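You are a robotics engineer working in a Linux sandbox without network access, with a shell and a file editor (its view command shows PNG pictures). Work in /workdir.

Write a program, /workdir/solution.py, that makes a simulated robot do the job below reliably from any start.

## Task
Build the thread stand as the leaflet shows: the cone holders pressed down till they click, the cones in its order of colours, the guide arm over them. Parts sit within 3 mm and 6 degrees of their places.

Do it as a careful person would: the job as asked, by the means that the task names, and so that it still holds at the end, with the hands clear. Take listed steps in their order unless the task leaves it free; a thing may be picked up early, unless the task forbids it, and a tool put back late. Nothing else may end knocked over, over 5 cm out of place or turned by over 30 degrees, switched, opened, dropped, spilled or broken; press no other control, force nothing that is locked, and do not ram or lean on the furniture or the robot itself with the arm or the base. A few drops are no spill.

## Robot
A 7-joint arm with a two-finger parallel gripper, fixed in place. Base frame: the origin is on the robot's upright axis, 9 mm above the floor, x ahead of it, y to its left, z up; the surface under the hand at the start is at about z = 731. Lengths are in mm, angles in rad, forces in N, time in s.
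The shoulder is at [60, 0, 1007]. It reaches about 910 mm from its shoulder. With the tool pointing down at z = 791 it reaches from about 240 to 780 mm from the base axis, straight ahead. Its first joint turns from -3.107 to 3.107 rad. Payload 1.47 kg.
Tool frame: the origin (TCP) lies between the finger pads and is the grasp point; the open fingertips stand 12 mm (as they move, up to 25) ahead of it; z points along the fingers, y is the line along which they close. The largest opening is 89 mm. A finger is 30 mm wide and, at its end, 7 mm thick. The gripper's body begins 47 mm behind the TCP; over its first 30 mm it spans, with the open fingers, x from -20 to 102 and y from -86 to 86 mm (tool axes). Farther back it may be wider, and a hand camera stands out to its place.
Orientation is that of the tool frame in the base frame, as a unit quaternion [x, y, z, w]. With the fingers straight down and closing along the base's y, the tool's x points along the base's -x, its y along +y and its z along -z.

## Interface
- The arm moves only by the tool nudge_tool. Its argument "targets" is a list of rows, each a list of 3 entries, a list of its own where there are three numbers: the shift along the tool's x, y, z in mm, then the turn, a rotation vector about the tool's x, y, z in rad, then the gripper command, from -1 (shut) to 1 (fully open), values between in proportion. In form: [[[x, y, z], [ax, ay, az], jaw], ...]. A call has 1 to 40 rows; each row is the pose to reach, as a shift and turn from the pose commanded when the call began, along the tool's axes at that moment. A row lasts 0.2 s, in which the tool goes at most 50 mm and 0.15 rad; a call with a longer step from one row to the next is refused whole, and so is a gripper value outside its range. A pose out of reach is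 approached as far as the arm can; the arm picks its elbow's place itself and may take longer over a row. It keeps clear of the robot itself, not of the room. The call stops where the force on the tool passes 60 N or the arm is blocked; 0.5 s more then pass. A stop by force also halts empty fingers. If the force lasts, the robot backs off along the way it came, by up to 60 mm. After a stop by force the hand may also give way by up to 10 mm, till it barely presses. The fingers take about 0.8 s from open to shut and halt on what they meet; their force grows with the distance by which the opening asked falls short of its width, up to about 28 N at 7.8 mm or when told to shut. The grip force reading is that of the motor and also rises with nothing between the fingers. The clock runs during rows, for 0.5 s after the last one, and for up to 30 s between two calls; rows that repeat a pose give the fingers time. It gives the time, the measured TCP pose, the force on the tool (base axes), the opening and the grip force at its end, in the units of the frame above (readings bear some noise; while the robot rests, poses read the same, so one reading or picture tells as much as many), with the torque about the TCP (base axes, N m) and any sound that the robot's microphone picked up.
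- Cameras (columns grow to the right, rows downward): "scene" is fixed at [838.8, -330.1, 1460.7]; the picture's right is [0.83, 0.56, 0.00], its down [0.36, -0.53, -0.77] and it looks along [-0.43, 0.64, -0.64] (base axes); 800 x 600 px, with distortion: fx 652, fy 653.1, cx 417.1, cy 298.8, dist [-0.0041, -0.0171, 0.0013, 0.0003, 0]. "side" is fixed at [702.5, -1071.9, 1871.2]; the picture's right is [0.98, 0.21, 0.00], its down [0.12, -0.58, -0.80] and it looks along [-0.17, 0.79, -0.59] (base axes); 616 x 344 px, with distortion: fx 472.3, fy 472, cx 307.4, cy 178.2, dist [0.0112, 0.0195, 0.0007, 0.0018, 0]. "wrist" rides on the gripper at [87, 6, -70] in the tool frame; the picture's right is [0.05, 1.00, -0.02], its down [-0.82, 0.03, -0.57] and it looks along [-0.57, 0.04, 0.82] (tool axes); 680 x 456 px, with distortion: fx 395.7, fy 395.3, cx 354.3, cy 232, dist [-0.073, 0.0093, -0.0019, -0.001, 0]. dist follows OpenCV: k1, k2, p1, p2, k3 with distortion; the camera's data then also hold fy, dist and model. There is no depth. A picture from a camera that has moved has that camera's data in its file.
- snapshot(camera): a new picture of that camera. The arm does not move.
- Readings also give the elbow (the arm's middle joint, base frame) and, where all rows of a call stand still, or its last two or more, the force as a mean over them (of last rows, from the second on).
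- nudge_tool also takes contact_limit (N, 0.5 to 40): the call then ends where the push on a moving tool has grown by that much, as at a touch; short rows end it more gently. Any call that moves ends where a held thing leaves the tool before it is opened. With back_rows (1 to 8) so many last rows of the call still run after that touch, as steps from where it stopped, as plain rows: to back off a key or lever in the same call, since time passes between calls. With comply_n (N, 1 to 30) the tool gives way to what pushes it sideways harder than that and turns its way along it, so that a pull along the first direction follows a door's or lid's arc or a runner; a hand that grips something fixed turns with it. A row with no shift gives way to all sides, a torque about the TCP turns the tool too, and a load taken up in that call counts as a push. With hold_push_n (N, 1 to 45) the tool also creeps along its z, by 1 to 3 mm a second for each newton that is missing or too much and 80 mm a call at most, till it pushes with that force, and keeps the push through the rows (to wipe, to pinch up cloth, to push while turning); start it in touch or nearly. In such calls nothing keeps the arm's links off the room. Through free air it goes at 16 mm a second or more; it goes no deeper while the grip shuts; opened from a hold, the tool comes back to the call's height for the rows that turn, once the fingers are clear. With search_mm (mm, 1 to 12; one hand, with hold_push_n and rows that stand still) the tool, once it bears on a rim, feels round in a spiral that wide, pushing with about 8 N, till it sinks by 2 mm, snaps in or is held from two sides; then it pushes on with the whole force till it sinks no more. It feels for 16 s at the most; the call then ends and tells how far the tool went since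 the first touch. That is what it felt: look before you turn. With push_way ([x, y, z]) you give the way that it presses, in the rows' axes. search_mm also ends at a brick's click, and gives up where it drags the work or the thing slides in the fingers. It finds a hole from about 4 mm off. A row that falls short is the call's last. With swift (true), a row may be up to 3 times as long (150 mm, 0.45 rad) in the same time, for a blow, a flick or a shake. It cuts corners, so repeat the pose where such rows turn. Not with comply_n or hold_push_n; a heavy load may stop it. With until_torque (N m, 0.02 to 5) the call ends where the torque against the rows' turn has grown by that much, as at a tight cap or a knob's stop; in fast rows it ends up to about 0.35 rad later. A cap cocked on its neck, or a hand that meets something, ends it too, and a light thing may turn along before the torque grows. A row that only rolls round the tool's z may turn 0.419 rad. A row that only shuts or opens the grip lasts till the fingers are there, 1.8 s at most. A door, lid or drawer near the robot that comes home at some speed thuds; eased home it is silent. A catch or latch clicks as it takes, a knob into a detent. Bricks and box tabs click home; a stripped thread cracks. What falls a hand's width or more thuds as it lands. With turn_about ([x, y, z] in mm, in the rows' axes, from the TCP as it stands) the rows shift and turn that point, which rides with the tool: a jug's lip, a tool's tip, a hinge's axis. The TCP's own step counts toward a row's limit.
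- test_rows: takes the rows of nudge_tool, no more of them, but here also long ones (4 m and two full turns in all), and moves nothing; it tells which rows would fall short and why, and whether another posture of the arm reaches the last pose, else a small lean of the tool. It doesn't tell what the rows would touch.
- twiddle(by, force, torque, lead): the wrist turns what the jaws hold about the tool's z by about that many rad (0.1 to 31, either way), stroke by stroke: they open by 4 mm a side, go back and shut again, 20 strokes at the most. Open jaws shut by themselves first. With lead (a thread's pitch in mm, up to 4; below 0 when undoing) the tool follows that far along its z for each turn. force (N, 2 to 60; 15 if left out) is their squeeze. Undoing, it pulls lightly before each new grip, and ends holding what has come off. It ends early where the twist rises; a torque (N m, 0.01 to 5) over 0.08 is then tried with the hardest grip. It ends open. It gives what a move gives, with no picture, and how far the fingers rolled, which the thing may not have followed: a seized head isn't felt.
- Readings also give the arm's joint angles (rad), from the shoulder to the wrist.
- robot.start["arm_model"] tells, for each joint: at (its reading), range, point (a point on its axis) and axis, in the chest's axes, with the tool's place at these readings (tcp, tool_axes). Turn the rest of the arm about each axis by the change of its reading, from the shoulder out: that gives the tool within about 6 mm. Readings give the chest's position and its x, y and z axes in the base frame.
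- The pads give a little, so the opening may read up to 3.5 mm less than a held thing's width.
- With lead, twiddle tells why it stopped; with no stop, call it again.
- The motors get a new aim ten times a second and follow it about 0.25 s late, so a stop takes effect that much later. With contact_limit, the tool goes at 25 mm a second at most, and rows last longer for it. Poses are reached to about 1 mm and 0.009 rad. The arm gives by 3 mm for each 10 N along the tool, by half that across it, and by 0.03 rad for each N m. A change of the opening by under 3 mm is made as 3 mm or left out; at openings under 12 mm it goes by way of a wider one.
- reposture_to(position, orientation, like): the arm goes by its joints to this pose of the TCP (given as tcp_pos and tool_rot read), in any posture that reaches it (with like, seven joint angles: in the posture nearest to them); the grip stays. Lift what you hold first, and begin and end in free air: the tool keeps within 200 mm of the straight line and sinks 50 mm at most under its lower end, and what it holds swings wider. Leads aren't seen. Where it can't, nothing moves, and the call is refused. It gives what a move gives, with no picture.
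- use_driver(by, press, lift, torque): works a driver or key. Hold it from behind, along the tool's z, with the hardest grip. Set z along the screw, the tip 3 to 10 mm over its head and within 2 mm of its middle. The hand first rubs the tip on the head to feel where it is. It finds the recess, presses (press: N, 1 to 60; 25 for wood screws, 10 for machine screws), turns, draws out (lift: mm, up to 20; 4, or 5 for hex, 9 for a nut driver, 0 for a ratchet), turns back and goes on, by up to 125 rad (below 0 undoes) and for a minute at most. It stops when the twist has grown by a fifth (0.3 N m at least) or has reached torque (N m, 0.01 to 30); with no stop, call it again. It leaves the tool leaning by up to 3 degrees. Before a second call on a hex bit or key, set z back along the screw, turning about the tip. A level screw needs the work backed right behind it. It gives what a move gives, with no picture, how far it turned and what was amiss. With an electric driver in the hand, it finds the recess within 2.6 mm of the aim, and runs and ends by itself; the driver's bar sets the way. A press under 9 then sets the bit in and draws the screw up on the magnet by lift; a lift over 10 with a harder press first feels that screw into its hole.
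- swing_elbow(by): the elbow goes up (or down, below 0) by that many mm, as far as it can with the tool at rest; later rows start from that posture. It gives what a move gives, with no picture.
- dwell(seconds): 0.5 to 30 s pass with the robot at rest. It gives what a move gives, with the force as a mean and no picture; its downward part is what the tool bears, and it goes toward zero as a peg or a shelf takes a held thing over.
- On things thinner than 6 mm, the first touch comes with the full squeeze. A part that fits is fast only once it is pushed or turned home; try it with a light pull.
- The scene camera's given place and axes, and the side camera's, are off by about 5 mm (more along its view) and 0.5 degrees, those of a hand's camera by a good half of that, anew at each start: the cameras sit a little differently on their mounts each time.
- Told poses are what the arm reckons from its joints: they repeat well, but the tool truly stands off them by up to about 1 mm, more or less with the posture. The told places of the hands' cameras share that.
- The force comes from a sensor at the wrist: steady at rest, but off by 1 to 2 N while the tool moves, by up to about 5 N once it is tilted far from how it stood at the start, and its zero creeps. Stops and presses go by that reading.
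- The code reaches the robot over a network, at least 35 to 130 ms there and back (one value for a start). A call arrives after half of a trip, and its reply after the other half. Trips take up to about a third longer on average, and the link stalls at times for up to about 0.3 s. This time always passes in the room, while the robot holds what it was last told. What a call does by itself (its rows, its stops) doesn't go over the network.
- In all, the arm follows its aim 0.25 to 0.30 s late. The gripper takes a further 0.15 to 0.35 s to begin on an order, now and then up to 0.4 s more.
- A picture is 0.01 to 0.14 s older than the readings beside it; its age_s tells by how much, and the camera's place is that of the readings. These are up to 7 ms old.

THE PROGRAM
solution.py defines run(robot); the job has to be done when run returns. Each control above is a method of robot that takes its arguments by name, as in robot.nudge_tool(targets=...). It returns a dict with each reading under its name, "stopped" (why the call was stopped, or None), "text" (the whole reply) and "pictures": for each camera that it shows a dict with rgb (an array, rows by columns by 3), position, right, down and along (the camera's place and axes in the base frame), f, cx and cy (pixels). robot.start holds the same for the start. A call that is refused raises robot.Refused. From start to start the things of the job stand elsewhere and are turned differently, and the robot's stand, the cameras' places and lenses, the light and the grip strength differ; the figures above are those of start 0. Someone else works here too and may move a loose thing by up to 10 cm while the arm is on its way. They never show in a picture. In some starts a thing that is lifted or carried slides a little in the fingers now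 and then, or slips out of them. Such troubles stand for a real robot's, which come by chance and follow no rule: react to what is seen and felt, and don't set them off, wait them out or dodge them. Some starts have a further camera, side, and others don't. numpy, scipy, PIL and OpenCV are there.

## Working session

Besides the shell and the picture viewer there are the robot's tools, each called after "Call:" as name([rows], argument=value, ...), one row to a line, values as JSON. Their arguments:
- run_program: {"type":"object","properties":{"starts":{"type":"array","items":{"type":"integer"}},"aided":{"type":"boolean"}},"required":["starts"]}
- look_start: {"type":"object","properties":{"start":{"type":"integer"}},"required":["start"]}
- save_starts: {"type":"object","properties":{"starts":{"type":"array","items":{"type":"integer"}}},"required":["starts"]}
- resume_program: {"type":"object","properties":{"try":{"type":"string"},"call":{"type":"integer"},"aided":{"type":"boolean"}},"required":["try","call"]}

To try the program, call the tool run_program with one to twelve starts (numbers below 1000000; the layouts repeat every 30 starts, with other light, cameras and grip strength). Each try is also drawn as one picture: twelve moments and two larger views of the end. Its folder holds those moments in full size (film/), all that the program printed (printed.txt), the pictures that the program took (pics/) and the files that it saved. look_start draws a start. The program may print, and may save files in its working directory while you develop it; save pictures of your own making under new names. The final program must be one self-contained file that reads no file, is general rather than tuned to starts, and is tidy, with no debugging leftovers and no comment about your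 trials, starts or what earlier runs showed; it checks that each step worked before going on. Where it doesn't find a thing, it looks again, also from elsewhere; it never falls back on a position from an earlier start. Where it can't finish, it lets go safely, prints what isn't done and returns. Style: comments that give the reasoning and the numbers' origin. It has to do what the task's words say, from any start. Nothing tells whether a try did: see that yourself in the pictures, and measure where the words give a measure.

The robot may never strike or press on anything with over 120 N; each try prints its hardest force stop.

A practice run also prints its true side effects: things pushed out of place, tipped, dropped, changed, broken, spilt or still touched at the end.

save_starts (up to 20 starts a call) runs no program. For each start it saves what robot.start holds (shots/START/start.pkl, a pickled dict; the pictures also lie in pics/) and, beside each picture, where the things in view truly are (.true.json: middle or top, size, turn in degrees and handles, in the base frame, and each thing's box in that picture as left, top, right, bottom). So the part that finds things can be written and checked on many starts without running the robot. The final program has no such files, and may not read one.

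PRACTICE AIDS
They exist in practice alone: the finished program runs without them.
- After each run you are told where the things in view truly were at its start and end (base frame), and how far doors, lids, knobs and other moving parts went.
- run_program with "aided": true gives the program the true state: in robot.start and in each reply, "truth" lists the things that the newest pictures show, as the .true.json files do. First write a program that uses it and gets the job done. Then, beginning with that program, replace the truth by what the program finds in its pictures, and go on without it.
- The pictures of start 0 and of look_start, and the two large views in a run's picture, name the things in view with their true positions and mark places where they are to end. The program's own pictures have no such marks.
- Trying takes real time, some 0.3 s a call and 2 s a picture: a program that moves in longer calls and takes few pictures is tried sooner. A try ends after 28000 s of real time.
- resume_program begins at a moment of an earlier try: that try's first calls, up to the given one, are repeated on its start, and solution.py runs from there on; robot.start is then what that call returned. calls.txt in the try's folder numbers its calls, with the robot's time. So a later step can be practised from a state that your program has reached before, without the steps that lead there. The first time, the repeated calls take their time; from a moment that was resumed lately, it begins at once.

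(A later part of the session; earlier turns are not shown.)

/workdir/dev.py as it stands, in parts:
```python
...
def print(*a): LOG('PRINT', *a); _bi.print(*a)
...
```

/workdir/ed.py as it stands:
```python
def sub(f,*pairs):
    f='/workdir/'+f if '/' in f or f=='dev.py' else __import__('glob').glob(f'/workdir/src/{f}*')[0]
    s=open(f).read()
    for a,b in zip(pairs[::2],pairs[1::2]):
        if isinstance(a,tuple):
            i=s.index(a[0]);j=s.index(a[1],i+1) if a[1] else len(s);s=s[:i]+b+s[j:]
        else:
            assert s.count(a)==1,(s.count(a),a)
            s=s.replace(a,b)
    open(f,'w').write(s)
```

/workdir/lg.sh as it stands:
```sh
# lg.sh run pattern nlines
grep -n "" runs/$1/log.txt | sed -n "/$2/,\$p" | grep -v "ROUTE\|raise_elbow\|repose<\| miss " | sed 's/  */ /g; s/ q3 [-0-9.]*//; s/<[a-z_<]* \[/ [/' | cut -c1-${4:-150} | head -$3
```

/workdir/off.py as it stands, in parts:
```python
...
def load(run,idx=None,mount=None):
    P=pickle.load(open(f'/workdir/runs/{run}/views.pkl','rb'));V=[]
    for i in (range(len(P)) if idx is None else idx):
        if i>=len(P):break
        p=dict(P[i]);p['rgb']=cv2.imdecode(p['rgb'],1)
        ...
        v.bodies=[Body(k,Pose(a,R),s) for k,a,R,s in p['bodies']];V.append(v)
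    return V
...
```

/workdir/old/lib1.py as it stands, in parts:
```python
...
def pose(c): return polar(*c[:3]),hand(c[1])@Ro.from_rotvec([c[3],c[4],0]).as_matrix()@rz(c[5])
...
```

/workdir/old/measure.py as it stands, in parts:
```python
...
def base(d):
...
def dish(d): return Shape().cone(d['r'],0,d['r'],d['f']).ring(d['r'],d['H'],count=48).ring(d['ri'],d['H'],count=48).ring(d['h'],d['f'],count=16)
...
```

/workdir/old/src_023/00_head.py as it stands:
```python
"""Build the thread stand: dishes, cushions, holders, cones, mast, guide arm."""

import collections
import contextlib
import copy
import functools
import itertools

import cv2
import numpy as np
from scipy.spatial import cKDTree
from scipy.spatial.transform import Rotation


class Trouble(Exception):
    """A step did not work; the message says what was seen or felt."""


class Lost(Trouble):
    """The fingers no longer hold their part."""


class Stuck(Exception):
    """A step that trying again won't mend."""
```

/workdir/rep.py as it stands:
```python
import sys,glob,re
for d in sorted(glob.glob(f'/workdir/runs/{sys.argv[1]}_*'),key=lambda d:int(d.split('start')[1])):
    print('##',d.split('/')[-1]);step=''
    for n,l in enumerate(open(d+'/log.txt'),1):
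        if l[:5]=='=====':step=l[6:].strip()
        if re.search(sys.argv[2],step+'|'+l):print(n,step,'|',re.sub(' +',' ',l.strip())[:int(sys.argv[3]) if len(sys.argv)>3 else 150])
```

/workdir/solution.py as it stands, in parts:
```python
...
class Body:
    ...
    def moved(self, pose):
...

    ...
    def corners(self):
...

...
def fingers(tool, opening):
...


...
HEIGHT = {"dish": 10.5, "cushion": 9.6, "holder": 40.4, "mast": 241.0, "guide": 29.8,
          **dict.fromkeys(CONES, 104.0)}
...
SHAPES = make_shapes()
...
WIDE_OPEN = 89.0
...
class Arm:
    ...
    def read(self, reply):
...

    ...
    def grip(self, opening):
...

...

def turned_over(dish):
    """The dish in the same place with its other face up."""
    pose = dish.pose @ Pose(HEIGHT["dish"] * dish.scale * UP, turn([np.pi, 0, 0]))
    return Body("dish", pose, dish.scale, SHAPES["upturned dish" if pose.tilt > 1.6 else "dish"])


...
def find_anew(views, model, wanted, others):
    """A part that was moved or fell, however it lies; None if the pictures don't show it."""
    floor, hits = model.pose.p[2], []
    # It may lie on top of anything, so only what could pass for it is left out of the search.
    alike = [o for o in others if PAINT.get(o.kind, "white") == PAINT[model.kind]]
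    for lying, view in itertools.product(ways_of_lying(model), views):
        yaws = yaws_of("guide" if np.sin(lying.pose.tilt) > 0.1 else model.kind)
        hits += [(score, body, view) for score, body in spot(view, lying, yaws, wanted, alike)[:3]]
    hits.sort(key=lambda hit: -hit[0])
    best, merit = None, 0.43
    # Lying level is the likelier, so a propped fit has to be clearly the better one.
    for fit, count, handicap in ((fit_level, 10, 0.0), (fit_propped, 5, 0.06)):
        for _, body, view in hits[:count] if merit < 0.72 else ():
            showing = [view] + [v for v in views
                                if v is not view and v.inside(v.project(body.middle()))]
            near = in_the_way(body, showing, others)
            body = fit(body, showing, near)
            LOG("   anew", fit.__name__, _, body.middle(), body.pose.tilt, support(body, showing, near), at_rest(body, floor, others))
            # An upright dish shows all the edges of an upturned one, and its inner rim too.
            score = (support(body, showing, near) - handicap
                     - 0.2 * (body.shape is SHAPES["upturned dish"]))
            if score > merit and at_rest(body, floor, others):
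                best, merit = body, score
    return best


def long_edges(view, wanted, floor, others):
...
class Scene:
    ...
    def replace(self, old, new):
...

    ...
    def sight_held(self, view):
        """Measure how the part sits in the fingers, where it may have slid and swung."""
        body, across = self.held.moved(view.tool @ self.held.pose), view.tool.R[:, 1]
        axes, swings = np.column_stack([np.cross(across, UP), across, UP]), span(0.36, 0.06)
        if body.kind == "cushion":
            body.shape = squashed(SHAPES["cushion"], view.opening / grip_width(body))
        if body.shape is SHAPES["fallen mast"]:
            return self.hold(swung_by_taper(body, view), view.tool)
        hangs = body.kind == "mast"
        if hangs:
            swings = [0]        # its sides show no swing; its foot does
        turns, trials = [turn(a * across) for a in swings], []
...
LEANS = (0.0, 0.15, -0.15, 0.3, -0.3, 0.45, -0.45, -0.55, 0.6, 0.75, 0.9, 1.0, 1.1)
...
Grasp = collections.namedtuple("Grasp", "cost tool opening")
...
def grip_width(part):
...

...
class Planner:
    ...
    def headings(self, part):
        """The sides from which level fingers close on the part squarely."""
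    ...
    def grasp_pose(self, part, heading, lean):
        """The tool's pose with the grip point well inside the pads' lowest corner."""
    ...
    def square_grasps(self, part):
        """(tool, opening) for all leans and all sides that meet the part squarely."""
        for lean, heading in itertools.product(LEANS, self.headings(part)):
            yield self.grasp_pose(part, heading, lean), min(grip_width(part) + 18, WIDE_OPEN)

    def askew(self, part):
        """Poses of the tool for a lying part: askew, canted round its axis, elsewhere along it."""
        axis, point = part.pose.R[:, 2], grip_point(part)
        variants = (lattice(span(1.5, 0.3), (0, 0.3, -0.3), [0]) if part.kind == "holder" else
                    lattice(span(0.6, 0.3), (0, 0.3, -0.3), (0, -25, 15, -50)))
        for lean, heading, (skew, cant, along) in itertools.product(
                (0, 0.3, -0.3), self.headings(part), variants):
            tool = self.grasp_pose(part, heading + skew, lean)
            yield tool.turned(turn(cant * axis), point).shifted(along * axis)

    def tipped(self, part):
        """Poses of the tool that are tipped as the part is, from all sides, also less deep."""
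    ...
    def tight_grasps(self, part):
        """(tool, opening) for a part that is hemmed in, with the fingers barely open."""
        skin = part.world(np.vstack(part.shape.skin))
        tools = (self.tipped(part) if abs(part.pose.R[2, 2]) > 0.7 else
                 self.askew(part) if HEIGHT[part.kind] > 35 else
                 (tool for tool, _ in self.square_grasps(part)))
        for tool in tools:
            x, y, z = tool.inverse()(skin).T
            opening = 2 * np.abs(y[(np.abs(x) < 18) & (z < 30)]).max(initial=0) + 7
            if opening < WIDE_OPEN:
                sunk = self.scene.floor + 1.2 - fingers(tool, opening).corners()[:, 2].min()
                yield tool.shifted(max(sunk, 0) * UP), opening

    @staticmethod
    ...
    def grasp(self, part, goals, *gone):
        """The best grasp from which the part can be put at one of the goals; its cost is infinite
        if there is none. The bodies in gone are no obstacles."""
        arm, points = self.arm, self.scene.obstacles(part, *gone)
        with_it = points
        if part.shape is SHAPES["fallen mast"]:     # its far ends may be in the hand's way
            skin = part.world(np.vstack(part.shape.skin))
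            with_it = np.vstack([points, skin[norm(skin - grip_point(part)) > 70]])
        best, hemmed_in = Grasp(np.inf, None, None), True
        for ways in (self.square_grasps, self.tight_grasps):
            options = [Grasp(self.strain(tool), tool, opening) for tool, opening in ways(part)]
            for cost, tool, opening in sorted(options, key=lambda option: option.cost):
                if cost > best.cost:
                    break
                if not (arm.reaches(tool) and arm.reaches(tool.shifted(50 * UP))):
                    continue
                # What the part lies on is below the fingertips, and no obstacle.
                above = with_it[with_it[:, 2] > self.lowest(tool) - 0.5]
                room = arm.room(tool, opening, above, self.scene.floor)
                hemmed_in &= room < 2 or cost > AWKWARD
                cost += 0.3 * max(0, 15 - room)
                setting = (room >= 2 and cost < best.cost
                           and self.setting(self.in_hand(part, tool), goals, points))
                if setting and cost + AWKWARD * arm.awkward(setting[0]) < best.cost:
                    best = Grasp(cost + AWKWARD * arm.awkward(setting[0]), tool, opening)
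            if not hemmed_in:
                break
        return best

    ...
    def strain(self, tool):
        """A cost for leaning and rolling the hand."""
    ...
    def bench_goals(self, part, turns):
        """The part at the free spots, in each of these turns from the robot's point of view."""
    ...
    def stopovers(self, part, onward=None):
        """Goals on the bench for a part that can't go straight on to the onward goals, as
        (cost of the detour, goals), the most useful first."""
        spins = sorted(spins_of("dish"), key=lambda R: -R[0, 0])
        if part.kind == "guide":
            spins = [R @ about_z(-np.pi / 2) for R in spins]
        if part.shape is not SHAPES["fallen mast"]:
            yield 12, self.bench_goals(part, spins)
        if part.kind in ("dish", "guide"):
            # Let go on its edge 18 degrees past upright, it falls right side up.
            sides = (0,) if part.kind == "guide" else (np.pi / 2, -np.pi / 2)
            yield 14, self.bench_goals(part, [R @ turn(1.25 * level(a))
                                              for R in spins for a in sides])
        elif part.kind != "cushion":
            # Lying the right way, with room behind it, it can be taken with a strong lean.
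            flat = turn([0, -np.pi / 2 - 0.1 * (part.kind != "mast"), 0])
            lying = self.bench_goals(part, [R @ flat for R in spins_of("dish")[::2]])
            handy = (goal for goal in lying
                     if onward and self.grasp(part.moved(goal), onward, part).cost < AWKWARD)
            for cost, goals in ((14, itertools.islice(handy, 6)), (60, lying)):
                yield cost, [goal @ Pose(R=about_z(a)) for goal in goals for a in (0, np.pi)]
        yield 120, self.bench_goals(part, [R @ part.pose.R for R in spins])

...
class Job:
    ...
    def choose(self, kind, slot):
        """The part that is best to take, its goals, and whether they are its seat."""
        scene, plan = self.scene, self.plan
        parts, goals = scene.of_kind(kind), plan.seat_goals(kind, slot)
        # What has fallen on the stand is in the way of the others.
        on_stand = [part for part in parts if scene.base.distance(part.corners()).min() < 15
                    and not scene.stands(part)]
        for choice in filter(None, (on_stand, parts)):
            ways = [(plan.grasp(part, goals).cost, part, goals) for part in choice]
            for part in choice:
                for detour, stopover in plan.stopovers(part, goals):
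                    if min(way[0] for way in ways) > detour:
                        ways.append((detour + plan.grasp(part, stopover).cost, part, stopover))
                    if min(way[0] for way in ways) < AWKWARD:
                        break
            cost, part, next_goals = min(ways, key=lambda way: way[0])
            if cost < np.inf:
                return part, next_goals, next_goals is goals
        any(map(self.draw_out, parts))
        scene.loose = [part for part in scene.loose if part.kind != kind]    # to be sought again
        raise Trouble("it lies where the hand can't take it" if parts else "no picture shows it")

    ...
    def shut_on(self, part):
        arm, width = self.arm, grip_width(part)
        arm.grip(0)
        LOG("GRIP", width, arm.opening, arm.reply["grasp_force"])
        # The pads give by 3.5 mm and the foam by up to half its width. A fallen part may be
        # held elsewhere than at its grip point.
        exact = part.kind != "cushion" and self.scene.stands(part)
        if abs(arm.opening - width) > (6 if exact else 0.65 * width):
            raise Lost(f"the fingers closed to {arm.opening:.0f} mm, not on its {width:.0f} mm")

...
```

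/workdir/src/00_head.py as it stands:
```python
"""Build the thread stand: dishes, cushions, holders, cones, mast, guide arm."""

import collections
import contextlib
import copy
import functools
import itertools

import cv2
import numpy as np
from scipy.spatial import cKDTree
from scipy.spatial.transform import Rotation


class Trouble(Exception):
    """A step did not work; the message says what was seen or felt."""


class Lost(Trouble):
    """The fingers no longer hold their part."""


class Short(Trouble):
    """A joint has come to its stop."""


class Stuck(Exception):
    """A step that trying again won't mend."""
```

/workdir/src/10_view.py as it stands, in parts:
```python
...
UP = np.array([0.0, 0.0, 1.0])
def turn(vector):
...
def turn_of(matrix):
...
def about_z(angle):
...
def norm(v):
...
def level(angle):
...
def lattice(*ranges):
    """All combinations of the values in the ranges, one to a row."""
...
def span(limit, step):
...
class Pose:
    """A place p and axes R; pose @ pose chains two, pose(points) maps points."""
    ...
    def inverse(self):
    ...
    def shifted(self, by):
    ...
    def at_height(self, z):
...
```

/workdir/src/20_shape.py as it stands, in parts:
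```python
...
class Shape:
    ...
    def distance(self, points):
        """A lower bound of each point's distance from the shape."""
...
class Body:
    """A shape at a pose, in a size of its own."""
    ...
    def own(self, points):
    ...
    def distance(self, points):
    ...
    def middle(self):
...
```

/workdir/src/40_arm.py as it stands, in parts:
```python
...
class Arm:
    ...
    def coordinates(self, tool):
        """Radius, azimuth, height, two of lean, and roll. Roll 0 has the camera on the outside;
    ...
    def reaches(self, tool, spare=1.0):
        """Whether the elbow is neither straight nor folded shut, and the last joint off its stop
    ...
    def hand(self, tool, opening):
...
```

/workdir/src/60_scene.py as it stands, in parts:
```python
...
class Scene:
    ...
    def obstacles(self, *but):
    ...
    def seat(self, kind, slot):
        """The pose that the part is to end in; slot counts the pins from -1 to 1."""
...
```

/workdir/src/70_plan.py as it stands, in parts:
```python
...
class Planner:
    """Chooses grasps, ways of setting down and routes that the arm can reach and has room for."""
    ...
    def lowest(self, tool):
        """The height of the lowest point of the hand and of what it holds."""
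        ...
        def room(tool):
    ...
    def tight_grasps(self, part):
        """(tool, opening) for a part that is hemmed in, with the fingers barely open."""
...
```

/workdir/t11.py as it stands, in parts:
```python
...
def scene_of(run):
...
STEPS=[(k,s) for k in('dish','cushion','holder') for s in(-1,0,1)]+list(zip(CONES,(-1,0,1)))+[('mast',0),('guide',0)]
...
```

```bash
cd /workdir; grep -A22 CRASH runs/033_start15/log.txt | grep -v "\^\^" | cut -c1-130 | tail -12; grep -B14 CRASH runs/033_start15/log.txt | sed 's/  */ /g' | cut -c1-140 | head -14; python3 rep.py 033 "^cushion.*\|(PRINT|PLACED|ANEW|TRUE|RAKE|RIM|STAND M|BASE \[ *-?([2-9]|[0-9][0-9])\.)" 95 | sed 's/cushion //g; s/PRINT cushion: //; s/the picture doesn.t show/no/; s/array//' > /tmp/o.txt; awk '/^##/{p=($2~/start2$/)} p' /tmp/o.txt | grep -v "no it in its place" | cut -c1-80
```

```text
<run_path>.Short: the arm fell short of its goal

During handling of the above exception, another exception occurred:

Traceback (most recent call last):
  File "solution.py", line 2341, in run
    try: _run(robot)
  File "solution.py", line 2308, in run
    LOG('=====', kind, slot); _left[:] = [1, 1]; job.mount(kind, slot)
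  File "solution.py", line 2353, in _m
    return _mount(self, kind, slot)
  File "solution.py", line 2251, in mount
 631.9 grip<shut_on<pick<mount [464.9 -35.5 778.5] F [-0.3 -0.4 3.1] op 36.0 24.6 q3 -0.2/-0.6 1254 
GRIP 51.479 36.0 24.6
ROUTE 135.0 0 34.463
 635.7 glide<travel<face_seat<insert< [515.1 -73.6 912.2] F [-0.1 -0.4 0.2] op 36.0 24.3 q3 -0.2/-3.0 1249 
 636.6 raise_elbow<travel<face_seat<i [515. -73.5 912.2] F [-0.2 -0.4 0.2] op 36.0 24.3 q3 -0.2/-3.0 1249 {'out of reach, approached as far 
ROUTE 135.0 0 34.506
 639.5 glide<travel<rise<untwist<face [ 513.8 -72.9 1123.1] F [-0.1 -0.5 0.3] op 36.0 24.5 q3 -0.1/-3.1 1238 {'out of reach, approached as f
 640.8 glide<travel<rise<untwist<face [ 514.9 -73.4 1029.6] F [-0.3 -0.3 0. ] op 36.0 24.3 q3 -0.4/-2.9 1255 
 642.5 glide<repose<untwist<face_seat [ 508.6 -72.5 1106.1] F [ 0.1 -0.6 0.2] op 36.0 24.7 q3 -0.2/-3.0 1236 {'out of reach, approached as f
 643.5 glide<repose<untwist<face_seat [ 512. -73.4 1060.9] F [-0.2 -0.4 0.4] op 36.0 24.2 q3 -0.3/-3.0 1250 
PRINT cushion: the arm fell short of its goal
 645.3 glide<lift_clear<put_aside<rec [ 512.2 -73.3 1095.9] F [ 0. -0.5 0.2] op 36.0 24.3 q3 -0.5/-2.9 1241 
ROUTE 135.0 0 60.0
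 646.5 glide<travel<rise<untwist<put_ [ 511.4 -72.9 1115.8] F [-0.2 -0.6 0.3] op 36.0 24.1 q3 -0.1/-3.1 1236 {'out of reach, approached as f
## 033_start2
169 -1 | PLACED [ 0.19 -0.18 4.81] 0.159 0.533 0.0
178 -1 | PLACED [ 0.06 0.24 -5.87] 0.134 0.645 0.0
202 -1 | ANEW (([356.46, 386.29, 761.52]), 0.4793335953460867)
203 -1 | TRUE ((355, 386, 762), 153)
246 -1 | PLACED [ 0.28 -0.5 5.27] 0.337 0.734 0.036
256 -1 | PLACED [ 0.23 -0.19 -4.08] 0.235 0.52 0.041
278 -1 | ANEW (([393.26, 397.81, 764.64]), 0.627769992613921)
279 -1 | TRUE ((392, 398, 765), 36)
300 -1 | it slipped out of the fingers
309 -1 | PLACED [ 0. 0.1 -0.81] 0.087 0.439 0.008
331 -1 | ANEW (([359.56, 343.56, 762.89]), 0.5694824213339895)
332 -1 | TRUE ((359, 344, 764), 33)
383 -1 | PLACED [-0.23 0.09 0.02] 0.161 0.919 0.971
424 0 | PLACED [ 0.03 -0.23 2.47] 0.209 0.463 0.006
433 0 | PLACED [ 0.05 0.03 -0.69] 0.058 0.469 0.003
455 0 | ANEW (([391.75, 274.34, 762.84]), 0.5731162587642274)
456 0 | TRUE ((391, 275, 764), 147)
504 0 | PLACED [-0.07 -0.04 -2.13] 0.222 0.421 0.558
514 0 | PLACED [-0.08 0.16 -1.97] 0.163 0.452 0.519
536 0 | ANEW (([470.21, 266.22, 774.66]), 0.10025525954824366)
537 0 | TRUE ((469, 267, 775), 5)
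552 0 | it slipped out of the fingers
561 0 | BASE [10.16 4.76 0. ] 0.501 0.738
562 0 | PLACED [-0.04 0.16 -1.26] 0.189 0.441 0.471
584 0 | ANEW (([475.69, 261.53, 775.2 ]), 0.01820475981715785)
585 0 | TRUE ((474, 262, 775), 0)
612 0 | STAND MOVED [ 4.68 -24.36 0. ]
640 0 | PLACED [ 0.13 -0.02 4.45] 0.283 0.443 0.88
650 0 | PLACED [ 0.05 0.01 -1.23] 0.043 0.405 0.391
672 0 | ANEW (([466.53, 251.07, 786.55]), 1.5641181366547086)
673 0 | TRUE ((465, 252, 788), 90)
710 0 | PLACED [ 0.04 -0.03 44.03] 0.096 0.379 0.984
720 0 | PLACED [-0.08 0.03 47.93] 0.158 0.514 0.97
743 0 | ANEW None
744 0 | TRUE ((389, 311, 768), 0) ((465, 252, 788), 89) ((457, 255, 816), 10)
770 0 | ANEW (([457.45, 256.18, 805.57]), 0.21740573902710325)
771 0 | TRUE ((457, 255, 816), 10)
777 0 | no the as it was thought to lie
786 0 | PLACED [-0.1 0.06 48.19] 0.185 0.52 0.969
811 0 | ANEW None
812 0 | TRUE ((389, 311, 768), 0) ((465, 252, 788), 89) ((457, 255, 816), 10)
834 0 | ANEW None
835 0 | TRUE ((389, 311, 768), 0) ((465, 252, 788), 89) ((457, 255, 816), 10)
836 0 | it lies where the hand can't take it
848 0 | ANEW None
849 0 | TRUE ((389, 311, 768), 0) ((465, 252, 788), 89) ((457, 255, 816), 10)
850 0 | ANEW None
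851 0 | TRUE ((389, 311, 768), 0) ((465, 252, 788), 89) ((457, 255, 816), 10)
881 0 | ANEW None
882 0 | TRUE ((389, 311, 768), 0) ((465, 252, 788), 89) ((457, 255, 816), 10)
898 0 | ANEW None
899 0 | TRUE ((389, 311, 768), 0) ((465, 252, 788), 89) ((457, 255, 816), 10)
900 0 | no picture shows it
923 0 | ANEW None
924 0 | TRUE ((389, 311, 768), 0) ((465, 252, 788), 89) ((457, 255, 816), 10)
936 0 | ANEW None
937 0 | TRUE ((389, 311, 768), 0) ((465, 252, 788), 89) ((457, 255, 816), 10)
964 0 | ANEW (([457.67, 256.49, 805.55]), 0.2097555563437627)
965 0 | TRUE ((457, 255, 816), 10)
966 0 | ANEW None
967 0 | TRUE ((389, 311, 768), 0) ((465, 252, 788), 89) ((457, 255, 816), 10)
973 0 | no the as it was thought to lie
982 0 | PLACED [-0.09 0.07 48.13] 0.144 0.512 0.968
1006 0 | ANEW None
1007 0 | TRUE ((389, 311, 768), 0) ((465, 252, 788), 89) ((457, 255, 816), 10)
1019 0 | ANEW None
1020 0 | TRUE ((389, 311, 768), 0) ((465, 252, 788), 89) ((457, 255, 816), 10)
1043 0 | ANEW (([456.59, 251.3 , 800.87]), 0.07969961199286912)
1044 0 | TRUE ((465, 252, 788), 89)
1045 0 | ANEW None
1046 0 | TRUE ((389, 311, 768), 0) ((465, 252, 788), 89) ((457, 255, 816), 10)
1058 0 | no the as it was thought to lie
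1068 0 | PLACED [-0.07 0.1 48.48] 0.146 0.485 0.967
1092 0 | ANEW None
1093 0 | TRUE ((389, 311, 768), 0) ((465, 252, 788), 89) ((457, 255, 816), 10)
1106 0 | ANEW None
1107 0 | TRUE ((389, 311, 768), 0) ((465, 252, 788), 89) ((457, 255, 816), 10)
1137 0 | ANEW None
1138 0 | TRUE ((389, 311, 768), 0) ((465, 252, 788), 89) ((457, 255, 816), 10)
1154 0 | ANEW None
1155 0 | TRUE ((389, 311, 768), 0) ((465, 252, 788), 89) ((457, 255, 816), 10)
1156 0 | no picture shows it
1180 0 | ANEW None
1181 0 | TRUE ((389, 311, 768), 0) ((465, 252, 788), 89) ((457, 255, 816), 10)
1193 0 | ANEW None
1194 0 | TRUE ((389, 311, 768), 0) ((465, 252, 788), 89) ((457, 255, 816), 10)
1221 0 | ANEW (([457.69, 256.24, 805.53]), 0.21708794320388358)
1222 0 | TRUE ((457, 255, 816), 10)
1223 0 | ANEW None
1224 0 | TRUE ((389, 311, 768), 0) ((465, 252, 788), 89) ((457, 255, 816), 10)
1230 0 | no the as it was thought to lie
1231 0 | PRINT Stopped no the as it was thought to lie
```

```bash
cd /workdir && sed -n '538,552p;586,612p;673,690p' runs/033_start2/log.txt | grep -v "ROUTE\|raise_elbow\|VIEW" | sed 's/  */ /g; s/ q3 [-0-9./]*//; s/<[a-z_<]* \[/ [/' | cut -c1-140; echo; sed -n '/^GRASP/h;${x;p}' runs/033_start15/log.txt; tail -42 runs/033_start15/log.txt | grep -A1 "File" | tail -8 | cut -c1-120; tail -12 runs/033_start15/calls.txt
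```

```text
 537.4 glide [471.8 265.8 907.3] F [ 0. -0.3 0.3] op 88.8 0.1 1288 
SIGHT cushion [469.57 266.19 769.94] [-0.19 -0.21 0.09] yaw -0.01 tilt 0.098 sup 0.906 col None
GRASP cushion [488.63 0.58 794.02 0. 0. -1.05] 3.919 68.203
 541.8 glide [470.3 266.3 821.3] F [-0.3 -0.3 0.1] op 68.0 0.1 1275 
 543.6 lower [470.2 266.5 794.1] F [-0.1 -0.7 0. ] op 68.0 0.2 1266 
SIGHT cushion [469.89 265.77 770.01] [ 0.31 -0.42 0.07] yaw 2.378 tilt 0.084 sup 0.871 col 0.978
 546.1 grip [467.1 264.9 795.4] F [-7.5 -3.6 6.5] op 50.4 20.7 1268 
GRIP 50.203 50.4 20.7
 547.5 glide [468. 264.2 803.5] F [-0.7 -3.5 8.1] op 35.3 27.6 1271 stopped in row 3: the held thing left the tool; the 
PRINT cushion: it slipped out of the fingers
 582.1 glide [476.1 261.8 905.4] F [-0.3 -0.4 -0.2] op 88.8 0.1 1289 
SIGHT cushion [475.58 261.25 770.47] [-0.13 -0.37 0.11] yaw 6.867 tilt 0.007 sup 0.933 col None
GRASP cushion [490.71 0.56 794.57 0. 0. -0.79] 3.565 68.203
 584.8 glide [475.9 261.5 819.9] F [-0.2 -0.4 -0.2] op 68.0 0.1 1274 
 586.6 lower [475.9 261.4 794.5] F [-0.3 -0.1 0. ] op 68.0 0.1 1267 
SIGHT cushion [475.68 261.14 770.28] [ 0.1 -0.11 -0.19] yaw 3.421 tilt 0.004 sup 0.884 col None
 592.8 grip [469.5 263.9 797. ] F [-13.9 -0.4 8.9] op 38.4 27.8 1268 
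GRIP 50.203 38.4 27.8
 599.7 glide [454.1 276.9 885.8] F [ 0. -0.4 0.3] op 0.0 16.4 1290 
HELD [ 9.24 0.03 11.17] [ 9.01 -0.03 -15.2 ] [-0. 19.77 -0. ] 0.575 0.227
BASE [-0.18 -0.08 0. ] -0.088 0.099
 605.5 glide [ 441.9 358.4 1076.2] F [-0.4 -0.6 -0.4] op 0.0 16.4 1304 
 608.5 glide [ 341.1 228.6 1075.6] F [-0.7 -0.8 -1.5] op 0.0 16.8 1219 
 611.4 glide [ 492. 187.4 1076. ] F [-0.4 -0.6 -1.1] op 0.0 16.8 1298 
STAND MOVED [ 4.68 -24.36 0. ]
TRUE ((465, 252, 788), 90)
 682.4 glide [319.3 460.4 905.8] F [ 0.2 -0.4 -0.3] op 88.5 0.0 1277 
SIGHT cushion [319.24 460.02 746.01] [-0.07 0.1 0. ] yaw 0.0 tilt 0.0 sup 0.934 col 0.999
GRASP cushion [527.9 1.06 770.12 0. 0. 0. ] 0.0 68.203
 684.7 glide [319.5 460.4 796. ] F [-0.2 -0.3 -0.1] op 68.3 0.0 1249 
 686.5 lower [319.6 460.4 770. ] F [ 0.3 0. -0.2] op 68.3 0.1 1239 
SIGHT cushion [319.31 460.11 746.01] [0.07 0.09 0. ] yaw 0.0 tilt 0.0 sup 0.787 col 0.999
 689.1 grip [320.1 460.4 771.3] F [-0.4 -0.4 3. ] op 32.8 26.4 1239 
GRIP 49.838 32.8 26.4
 694.4 glide [458.4 254.2 884.6] F [ 0. -0.1 -0.3] op 31.6 22.8 1291 
HELD [ 0.42 -0.21 26.32] [0.94 0.23 1.03] [-0.27 0.18 0.01] 0.796 0.732
BASE [0.11 0.05 0. ] 0.097 0.727

GRASP cushion [405.81  -0.09 777.72   0.2    0.72  -0.27] 8.194 69.479
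--
  File "solution.py", line 855, in glide
    self.follow(self.path(poses[1:reached][::-1][:4], step)[1:])
--
  File "solution.py", line 2362, in _f2
    return _follow2(self, poses, **k)
  File "solution.py", line 2334, in _f
    if not r and norm(self.tool.p - poses[-1].p) > 1.2: LOG('      miss', self.tool.p - poses[-1].p)
314 627.4 s nudge_tool
315 629.2 s nudge_tool
316 629.2 s snapshot
317 631.9 s nudge_tool
318 635.7 s nudge_tool
319 636.6 s swing_elbow
320 639.5 s nudge_tool
321 640.8 s nudge_tool
322 642.5 s nudge_tool
323 643.5 s nudge_tool
324 645.3 s nudge_tool
325 646.5 s nudge_tool
```

```bash
cd /workdir && cat runs/02[0-5]_*/log.txt runs/03[23]_*/log.txt | grep -B3 "shut_on<pick" | grep "lower<pick\|shut_on<pick" | python3 -c "
import sys,re,numpy as np
L=[];prev=None
for l in sys.stdin:
    f=np.array(re.search(r'F \[(.*?)\]',l)[1].split(),float)
    if 'shut_on' in l and prev is not None: L.append(round(float(np.linalg.norm((f-prev)[:2])),1))
    prev=f
L.sort();print(len(L),L[-25:])
"; cat > t22.py <<'E'
from t11 import *
run='033_start2'; sc0,arm=scene_of(run)
P=pickle.load(open(f'runs/{run}/views.pkl','rb')); base=sc0.base; done=0
for p in P[6:]:
    for k,a,R,s in p['bodies']:
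        b=Body(k,Pose(a,R),s)
        if k=='base': base=b
        if k=='cushion' and norm(b.middle()-[466.53, 251.07, 786.55])<1 and not done:
            done=1
            sc=copy.copy(sc0); sc.base=base; sc.loose=[x for x in sc0.loose if x.kind not in('dish','cushion')]+[b]
            sc.built=[Body(k,sc.base.pose.inverse()@sc.seat(k,s),sc.base.scale) for k,s in STEPS[:4]]
            pl=Planner(arm,sc); pts=sc.obstacles(b); print(base.own(b.middle()), base.pose.R.T@R[:,2])
            for tool,op in pl.tight_grasps(b):
                ab=pts[pts[:,2]>pl.lowest(tool)-.5]; d=arm.hand(tool,op).distance(ab)
                print(arm.coordinates(tool)[3:],arm.reaches(tool),round(op),round(arm.room(tool,op,ab,sc.floor),1),base.own(ab[d.argmin()]).round())
E
python3 t22.py | head -16
```

```text
798 [1.5, 1.5, 1.5, 1.6, 1.6, 1.6, 1.6, 1.6, 1.6, 1.6, 1.7, 1.9, 1.9, 2.0, 2.1, 2.3, 2.5, 2.5, 2.6, 4.0, 7.9, 8.3, 10.8, 13.6, 19.3]
[ 8.46  2.95 40.21] [0.95 0.32 0.01]
[0.   0.   0.92] True 57 -0.0 [ 5. 46. 50.]
[ 0.    0.   -2.22] True 57 -0.0 [ 5. 46. 50.]
[-0.12  0.09  0.91] True 57 2.5 [ 5. 46. 50.]
[ 0.12 -0.09 -2.21] True 57 1.0 [ 5. 46. 50.]
[ 0.12 -0.09  0.93] True 57 1.0 [ 5. 46. 50.]
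[-0.12  0.09 -2.23] True 57 2.5 [ 5. 46. 50.]
[-0.24  0.18  0.91] True 57 2.9 [-5. 46. 50.]
[ 0.24 -0.18 -2.21] True 57 2.2 [ 5. 46. 50.]
[ 0.24 -0.18  0.93] True 57 2.2 [ 5. 46. 50.]
[-0.24  0.18 -2.23] True 57 2.9 [-5. 46. 50.]
[-0.36  0.27  0.92] True 57 2.9 [-5. 46. 50.]
[ 0.36 -0.27 -2.22] True 57 1.0 [ 5. 46. 50.]
[ 0.36 -0.27  0.92] True 57 1.0 [ 5. 46. 50.]
[-0.36  0.27 -2.22] True 57 2.9 [-5. 46. 50.]
[ 0.44 -0.33  0.92] True 57 -0.0 [ 5. 46. 50.]
```

```bash
cd /workdir && python3 - <<'E'
from ed import sub
sub('70',
'''        variants = (lattice(span(1.5, 0.3), (0, 0.3, -0.3), [0]) if part.kind == "holder" else
                    lattice(span(0.6, 0.3), (0, 0.3, -0.3), (0, -25, 15, -50)))
''','''        variants = (lattice([0], span(0.6, 0.3), [0]) if HEIGHT[part.kind] < 35 else
                    lattice(span(1.5, 0.3), (0, 0.3, -0.3), [0]) if part.kind == "holder" else
                    lattice(span(0.6, 0.3), (0, 0.3, -0.3), (0, -25, 15, -50)))
''','''        tools = (self.tipped(part) if abs(part.pose.R[2, 2]) > 0.7 else
                 self.askew(part) if HEIGHT[part.kind] > 35 else
                 (tool for tool, _ in self.square_grasps(part)))
        for tool in tools:
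            x, y, z = tool.inverse()(skin).T
            opening = 2 * np.abs(y[(np.abs(x) < 18) & (z < 30)]).max(initial=0) + 7
            if opening < WIDE_OPEN:
                sunk = self.scene.floor + 1.2 - fingers(tool, opening).corners()[:, 2].min()
                yield tool.shifted(max(sunk, 0) * UP), opening
''','''        for tool in self.tipped(part) if abs(part.pose.R[2, 2]) > 0.7 else self.askew(part):
            x, y, z = tool.inverse()(skin).T
            width = 2 * np.abs(y[(np.abs(x) < 18) & (z < 30)]).max(initial=0)
            if 0 < width < WIDE_OPEN - 7:
                sunk = self.scene.floor + 1.2 - fingers(tool, width + 7).corners()[:, 2].min()
                yield tool.shifted(max(sunk, 0) * UP), width + 7, width
''','''        """(tool, opening) for a part that is hemmed in, with the fingers barely open."""''',
'''        """(tool, opening, width) for a part that is hemmed in, with the fingers barely open."""''',
'''        """(tool, opening) for all leans and all sides that meet the part squarely."""
        for lean, heading in itertools.product(LEANS, self.headings(part)):
            yield self.grasp_pose(part, heading, lean), min(grip_width(part) + 18, WIDE_OPEN)
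''','''        """(tool, opening, width) for all leans and all sides that meet the part squarely."""
        width = grip_width(part)
        for lean, heading in itertools.product(LEANS, self.headings(part)):
            yield self.grasp_pose(part, heading, lean), min(width + 18, WIDE_OPEN), width
''','''            options = [Grasp(self.strain(tool), tool, opening) for tool, opening in ways(part)]
            for cost, tool, opening in sorted(options, key=lambda option: option.cost):
''','''            options = [(self.strain(way[0]), *way) for way in ways(part)]
            for cost, tool, opening, width in sorted(options, key=lambda option: option[0]):
''','''                room = arm.room(tool, opening, above, self.scene.floor)
''','''                room = arm.room(tool, opening, above, self.scene.floor)
                # Nor may the fingers catch anything as they shut; foam gives to 0.6 of its width.
                near = above[norm(above - tool.p) < 90]
                for gap in np.linspace(opening, width * (0.6 if part.kind == "cushion" else 1), 4):
                    room = fingers(tool, gap).distance(near).min(initial=room)
''','''        if part.kind in ("dish", "guide"):
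            # Let go on its edge 18 degrees past upright, it falls right side up.
            sides = (0,) if part.kind == "guide" else (np.pi / 2, -np.pi / 2)
            yield 14, self.bench_goals(part, [R @ turn(1.25 * level(a))
                                              for R in spins for a in sides])
        elif part.kind != "cushion":
''','''        if HEIGHT[part.kind] < 35:
            # Let go on its edge 18 degrees past upright, it falls right side up.
            sides = (0,) if part.kind == "guide" else (np.pi / 2, -np.pi / 2)
            tilts = (1.25, np.pi - 1.25) if part.kind == "cushion" else (1.25,)
            yield 14, self.bench_goals(part, [R @ turn(tilt * level(a))
                                              for R in spins for a in sides for tilt in tilts])
        else:
''')
sub('50','''def turned_over(dish):
    """The dish in the same place with its other face up."""
    pose = dish.pose @ Pose(HEIGHT["dish"] * dish.scale * UP, turn([np.pi, 0, 0]))
    return Body("dish", pose, dish.scale, SHAPES["upturned dish" if pose.tilt > 1.6 else "dish"])
''','''def turned_over(disc):
    """The dish or cushion in the same place with its other face up."""
    pose = disc.pose @ Pose(HEIGHT[disc.kind] * disc.scale * UP, turn([np.pi, 0, 0]))
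    shape = SHAPES["upturned dish" if pose.tilt > 1.6 and disc.kind == "dish" else disc.kind]
    return Body(disc.kind, pose, disc.scale, shape)
''','''                best, merit = body, score
    return best
''','''                best, merit = body, score
    # A cushion's two faces are alike.
    return turned_over(best) if best and best.kind == "cushion" and best.pose.tilt > 1.6 else best
''')
sub('60','''        body, across = self.held.moved(view.tool @ self.held.pose), view.tool.R[:, 1]
''','''        if view.opening < 5:
            raise Lost("the fingers are empty")
        body, across = self.held.moved(view.tool @ self.held.pose), view.tool.R[:, 1]
''')
sub('80','''        for choice in filter(None, (on_stand, parts)):
''','''        in_seat = [part for part in on_stand if norm((part.middle() - goals[0].p)[:2]) < 55]
        for choice in filter(None, [in_seat] if in_seat else [on_stand, parts]):
''','''any(map(self.draw_out, parts))''','''any(map(self.draw_out, in_seat or parts))''',
'''        arm, width = self.arm, grip_width(part)
        arm.grip(0)
''','''        arm, width, before = self.arm, grip_width(part), self.arm.force
        arm.grip(0)
        if norm((arm.force - before)[:2]) > 7:      # a loose part slides with under 4 N
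            raise Lost("the fingers have caught something else with it")
''')
E
sed -i 's/if not r and norm(self.tool.p - poses\[-1\].p)/if poses and not r and norm(self.tool.p - poses[-1].p)/' dev.py
echo "            print(play(sc,arm,'cushion',0))" >> t22.py; python3 t22.py | tail -1; python3 t21.py | grep -v " D "
cat src/00_head.py src/10_view.py > solution.py; cat >> solution.py <<'E'
def hand_axes(heading, lean=0.0): return about_z(heading) @ turn([0, -lean, 0]) @ np.diag([1.0, -1.0, -1.0])
def run(robot):
    r=robot.start; T=lambda r:Pose(r['tcp_pos'],Rotation.from_quat(r['tool_rot']).as_matrix())
    def go(goal):
        nonlocal r
        d=T(r).inverse()@goal; n=int(max(norm(d.p)/30,norm(turn_of(d.R))/.12))+1
        r=robot.nudge_tool(targets=[[(d.p*t).tolist(),(turn_of(d.R)*t).tolist(),-1] for t in np.linspace(0,1,n+1)[1:]])
        print('go',r['tcp_pos'],np.round(r['joint angles'],1),'reach' in r['text'])
    def re(goal):
        nonlocal r
        try:
            r=robot.reposture_to(position=goal.p.tolist(),orientation=Rotation.from_matrix(goal.R).as_quat().tolist(),like=[-.16,0,0,1.8,0,1.2,0]); print('re',np.round(r['joint angles'],1)); return abs(r['joint angles'][4])<1.5
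        except robot.Refused as e: print('refused',e)
    print(np.round(r['joint angles'],1))
    go(T(r).at_height(1060))
    if re(Pose([504,-72,1155],hand_axes(-.16))): return
    if re(Pose([504,-72,1155],hand_axes(-.16,1.0))): return
    for lean in (0.5,0.9,1.2):
        go(Pose([560,-80,1150],hand_axes(-.16,lean)))
        if re(Pose([504,-72,1155],hand_axes(-.16))) or re(Pose([560,-80,1150],hand_axes(-.16,lean))): return
E
```

```text
[ 8.46  2.95 40.21] [0.95 0.32 0.01]
032_start124
032_start128
  [101  -4  45] t1.28 cinf sD 11s
032_start130Traceback (most recent call last):
  File "/workdir/t22.py", line 13, in <module>
    for tool,op in pl.tight_grasps(b):
        ^^^^^^^
ValueError: too many values to unpack (expected 2)
Traceback (most recent call last):
  File "/workdir/t21.py", line 14, in <module>
    out.append('%s t%.2f c%.1f %s %.0fs'%(base.own(b.middle()).astype(int),np.arccos(abs(R[2,2])),g.cost,play(sc,arm,'cushion',0),time.time()-t))
                                                                                                         ~~~~^^^^^^^^^^^^^^^^^^^^
  File "/workdir/t11.py", line 34, in play
    try: part,goals,direct=job.choose(k,s)
                           ~~~~~~~~~~^^^^^
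  File "/workdir/src/80_job.py", line 182, in choose
    any(map(self.draw_out, in_seat or parts))
    ~~~^^^^^^^^^^^^^^^^^^^^^^^^^^^^^^^^^^^^^^
  File "/workdir/src/80_job.py", line 190, in draw_out
    self.untwist()
    ~~~~~~~~~~~~^^
  File "/workdir/src/80_job.py", line 42, in untwist
    self.rise()
    ~~~~~~~~~^^
  File "/workdir/src/80_job.py", line 33, in rise
    self.travel(self.plan.raised(self.arm.aim, 370))
    ~~~~~~~~~~~^^^^^^^^^^^^^^^^^^^^^^^^^^^^^^^^^^^^^
  File "/workdir/src/80_job.py", line 22, in travel
    self.arm.glide(self.plan.route(goal, least_height, step), step)
    ~~~~~~~~~~~~~~^^^^^^^^^^^^^^^^^^^^^^^^^^^^^^^^^^^^^^^^^^^^^^^^^
  File "/workdir/src/40_arm.py", line 199, in glide
    stopped = self.follow(start + poses[1:-1] + end)
  File "/workdir/src/40_arm.py", line 170, in follow
    stopped = self.read(self.robot.nudge_tool(targets=rows, **options))["stopped"]
                        ^^^^^^^^^^^^^^^^^^^^^
AttributeError: 'FakeRobot' object has no attribute 'nudge_tool'
```

Call:
resume_program(try="033_start15", call=319)

```text
start 15: the program ran to its end; ended at 647 s after 2 calls; force stops 1, the hardest at 60 N; side effects: none; picture: runs/034_start15/film.png
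truly, at the start (base frame, mm): spool dish middle [378.0, 202.0, 740.0], turned 173.0 degrees; spool cushion middle [408.0, 412.0, 739.0], turned -138.0 degrees; gold topstitch cone middle [433.0, -215.0, 789.0], turned -11.0 degrees; spool dish middle [497.0, 228.0, 740.0], turned 2.0 degrees; spool cushion middle [643.0, 174.0, 739.0], turned -101.0 degrees; rust topstitch cone middle [520.0, -220.0, 789.0], turned -22.0 degrees; spool dish middle [353.0, 86.0, 740.0], turned -117.0 degrees; spool cushion middle [309.0, 394.0, 739.0], turned 110.0 degrees; navy topstitch cone middle [664.0, -93.0, 789.0], turned -51.0 degrees; square mast middle [617.0, -205.0, 870.0], turned -67.0 degrees; thread guide arm middle [579.0, 338.0, 750.0], turned -74.0 degrees; cone holder middle [399.0, -351.0, 756.0], turned -54.0 degrees; cone holder middle [391.0, -13.0, 756.0], turned 176.0 degrees; cone holder middle [724.0, -308.0, 756.0], turned 110.0 degrees; thread stand base middle [523.0, 18.0, 782.0], turned -82.0 degrees; mast rest middle [617.0, -205.0, 753.0], turned -69.0 degrees
truly, at the end (base frame, mm): spool dish middle [378.0, 202.0, 740.0], turned 173.0 degrees; spool cushion middle [408.0, 412.0, 739.0], turned -138.0 degrees; gold topstitch cone middle [433.0, -215.0, 789.0], turned -11.0 degrees; spool dish middle [497.0, 228.0, 740.0], turned 2.0 degrees; spool cushion middle [659.0, 180.0, 739.0], turned -96.0 degrees; rust topstitch cone middle [520.0, -220.0, 789.0], turned -22.0 degrees; spool dish middle [353.0, 86.0, 740.0], turned -117.0 degrees; spool cushion middle [309.0, 394.0, 739.0], turned 110.0 degrees; navy topstitch cone middle [664.0, -93.0, 789.0], turned -51.0 degrees; square mast middle [617.0, -205.0, 870.0], turned -67.0 degrees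; thread guide arm middle [579.0, 338.0, 750.0], turned -74.0 degrees; cone holder middle [399.0, -351.0, 756.0], turned -54.0 degrees; cone holder middle [391.0, -13.0, 756.0], turned 176.0 degrees; cone holder middle [724.0, -308.0, 756.0], turned 110.0 degrees; thread stand base middle [556.0, 35.0, 782.0], turned -98.0 degrees; mast rest middle [617.0, -205.0, 753.0], turned -69.0 degrees
[-0.2 -0.   0.1  2.1  0.1  1.  -0.4]
go [546.2, -59.7, 1060.4] [-0.2 -0.   0.1  1.9  0.   1.2 -0.4] False
re [-0.2 -0.1  0.1  1.6  0.   1.6 -0. ]
```

```bash
cd /workdir && cat src/00_head.py src/10_view.py > solution.py; cat >> solution.py <<'E'
def hand_axes(heading, lean=0.0): return about_z(heading) @ turn([0, -lean, 0]) @ np.diag([1.0, -1.0, -1.0])
def run(robot):
    r=robot.start; T=lambda r:Pose(r['tcp_pos'],Rotation.from_quat(r['tool_rot']).as_matrix()); said=set()
    def go(goal):
        nonlocal r
        d=T(r).inverse()@goal; n=int(max(norm(d.p)/30,norm(turn_of(d.R))/.12))+1
        r=robot.nudge_tool(targets=[[(d.p*t).tolist(),(turn_of(d.R)*t).tolist(),1] for t in np.linspace(0,1,n+1)[1:]])
        print('go',np.round(r['tcp_pos']),np.round(r['joint angles'],1),'out of reach' in r['text'])
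    def re(goal,like=[0,0,0,1.8,0,1.2,0]):
        nonlocal r
        try:
            r=robot.reposture_to(position=goal.p.tolist(),orientation=Rotation.from_matrix(goal.R).as_quat().tolist(),like=like); print('re',np.round(r['joint angles'],1)); return abs(r['joint angles'][4])<1.5
        except robot.Refused as e: print('refused',str(e)[:400 if not said else 70]); said.add(1)
    def twist():
        re(Pose([560,0,1250],hand_axes(0,1.2))); re(Pose([560,0,1250],hand_axes(0,1.1)@about_z(-.4)),[0,0,0,1.8,-3,-.4,2.7])
    twist(); go(Pose([514,0,1060],hand_axes(0,.1)@about_z(-.3)))
    if re(Pose([510,0,1155],hand_axes(0))) or re(Pose([510,0,1155],hand_axes(0,1.0))) or re(Pose([560,0,1280],hand_axes(0,0.55))):
        twist(); go(Pose([514,0,1060],hand_axes(0,.1)@about_z(-.3)))
    for lean in (0.5,0.9,1.2):
        go(Pose([560,0,1150],hand_axes(0,lean)@about_z(-.3)))
        if re(Pose([510,0,1155],hand_axes(0))) or re(Pose([560,0,1150],hand_axes(0,lean))): return
E
sed -i 's/for tool,op in pl/for tool,op,_ in pl/' t22.py; python3 t22.py | tail -1
sed -i 's/^        except Trouble: return out+.X./        except Trouble: return out+"X"\n        except AttributeError: return out+"R"/' t11.py; python3 t21.py | grep -v " D "
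```

```text
ssssL
032_start124
032_start128
  [101  -4  45] t1.28 cinf sD 11s
032_start130
032_start15
  [-39 -24  23] t0.23 cinf R 5s
032_start2
032_start5
```

Call:
run_program(starts=[0], aided=true)

```text
start 0: the program ran to its end; ended at 33 s after 9 calls; force stops 0; side effects: none; picture: runs/035_start0/film.png
truly, at the start (base frame, mm): spool dish middle [473.0, 527.0, 736.0], turned -144.0 degrees; spool cushion middle [199.0, 503.0, 736.0], turned 98.0 degrees; gold topstitch cone middle [612.0, 0.0, 782.0], turned -6.0 degrees; spool dish middle [56.0, 492.0, 736.0], turned 73.0 degrees; spool cushion middle [255.0, 342.0, 736.0], turned 5.0 degrees; rust topstitch cone middle [643.0, 99.0, 782.0], turned 33.0 degrees; spool dish middle [157.0, 696.0, 736.0], turned 38.0 degrees; spool cushion middle [108.0, 604.0, 736.0], turned -18.0 degrees; navy topstitch cone middle [506.0, 121.0, 782.0], turned -57.0 degrees; square mast middle [636.0, 260.0, 857.0], turned 145.0 degrees; thread guide arm middle [343.0, 610.0, 746.0], turned -9.0 degrees; cone holder middle [748.0, 114.0, 751.0], turned 134.0 degrees; cone holder middle [304.0, 267.0, 751.0], turned 125.0 degrees; cone holder middle [586.0, 167.0, 751.0], turned -73.0 degrees; thread stand base middle [457.0, 381.0, 775.0], turned -24.0 degrees
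truly, at the end (base frame, mm): spool dish middle [473.0, 527.0, 736.0], turned -144.0 degrees; spool cushion middle [199.0, 503.0, 736.0], turned 98.0 degrees; gold topstitch cone middle [612.0, 0.0, 782.0], turned -6.0 degrees; spool dish middle [56.0, 492.0, 736.0], turned 73.0 degrees; spool cushion middle [255.0, 342.0, 736.0], turned 5.0 degrees; rust topstitch cone middle [643.0, 99.0, 782.0], turned 33.0 degrees; spool dish middle [157.0, 696.0, 736.0], turned 38.0 degrees; spool cushion middle [108.0, 604.0, 736.0], turned -18.0 degrees; navy topstitch cone middle [506.0, 121.0, 782.0], turned -57.0 degrees; square mast middle [636.0, 260.0, 857.0], turned 145.0 degrees; thread guide arm middle [343.0, 610.0, 746.0], turned -9.0 degrees; cone holder middle [748.0, 114.0, 751.0], turned 134.0 degrees; cone holder middle [304.0, 267.0, 751.0], turned 125.0 degrees; cone holder middle [586.0, 167.0, 751.0], turned -73.0 degrees
re [-0.5 -0.6  0.5  2.3  1.   0.2 -0.7]
re [-0.6 -0.3  0.4  1.7 -2.7 -0.6  2.4]
go [5.130e+02 1.000e+00 1.059e+03] [-2.5 -0.6  1.9  1.3 -2.5 -1.5  2.4] False
re [-0.1 -0.1  0.1  1.6  0.   1.6  0. ]
re [-0.5 -0.6  0.5  2.3  0.9  0.3 -0.7]
re [-0.6 -0.3  0.4  1.7 -2.7 -0.6  2.4]
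go [ 515.   -0. 1059.] [-2.5 -0.6  1.9  1.3 -2.5 -1.5  2.4] False
go [5.590e+02 1.000e+00 1.151e+03] [-2.3 -0.4  1.8  1.2 -2.5 -1.3  2.4] False
re [-0.1 -0.1  0.1  1.6  0.   1.6 -0. ]
```

```bash
cd /workdir && python3 - <<'E'
s=open('solution.py').read()
i=s.index("    twist(); go(Pose([514")
s=s[:i]+'''    def bad():
        nonlocal r
        twist(); go(Pose([514,0,1030],hand_axes(0,.1)@about_z(-.1))); r=robot.swing_elbow(by=200); print('swung',np.round(r['joint angles'],1))
    np.set_printoptions(suppress=True)
    bad()
    for g in (Pose([510,0,1155],hand_axes(0)),Pose([510,0,1155],hand_axes(0,1.0)),Pose([600,0,1250],hand_axes(0,0.55)),Pose([660,0,1230],hand_axes(0,1.2))):
        if re(g): bad()
    for lean in (0.6,0.9,1.2):
        go(Pose([580,0,1150],hand_axes(0,lean)@about_z(-.1)))
        if re(Pose([510,0,1155],hand_axes(0))) or re(Pose([580,0,1150],hand_axes(0,lean))): bad()
'''
s=s.replace("print('re',np.round(r['joint angles'],1));","goal.p[0]==560 or print('re',goal.p,np.round(r['joint angles'],1));")
open('solution.py','w').write(s)
E
```

```text
(no output)
```

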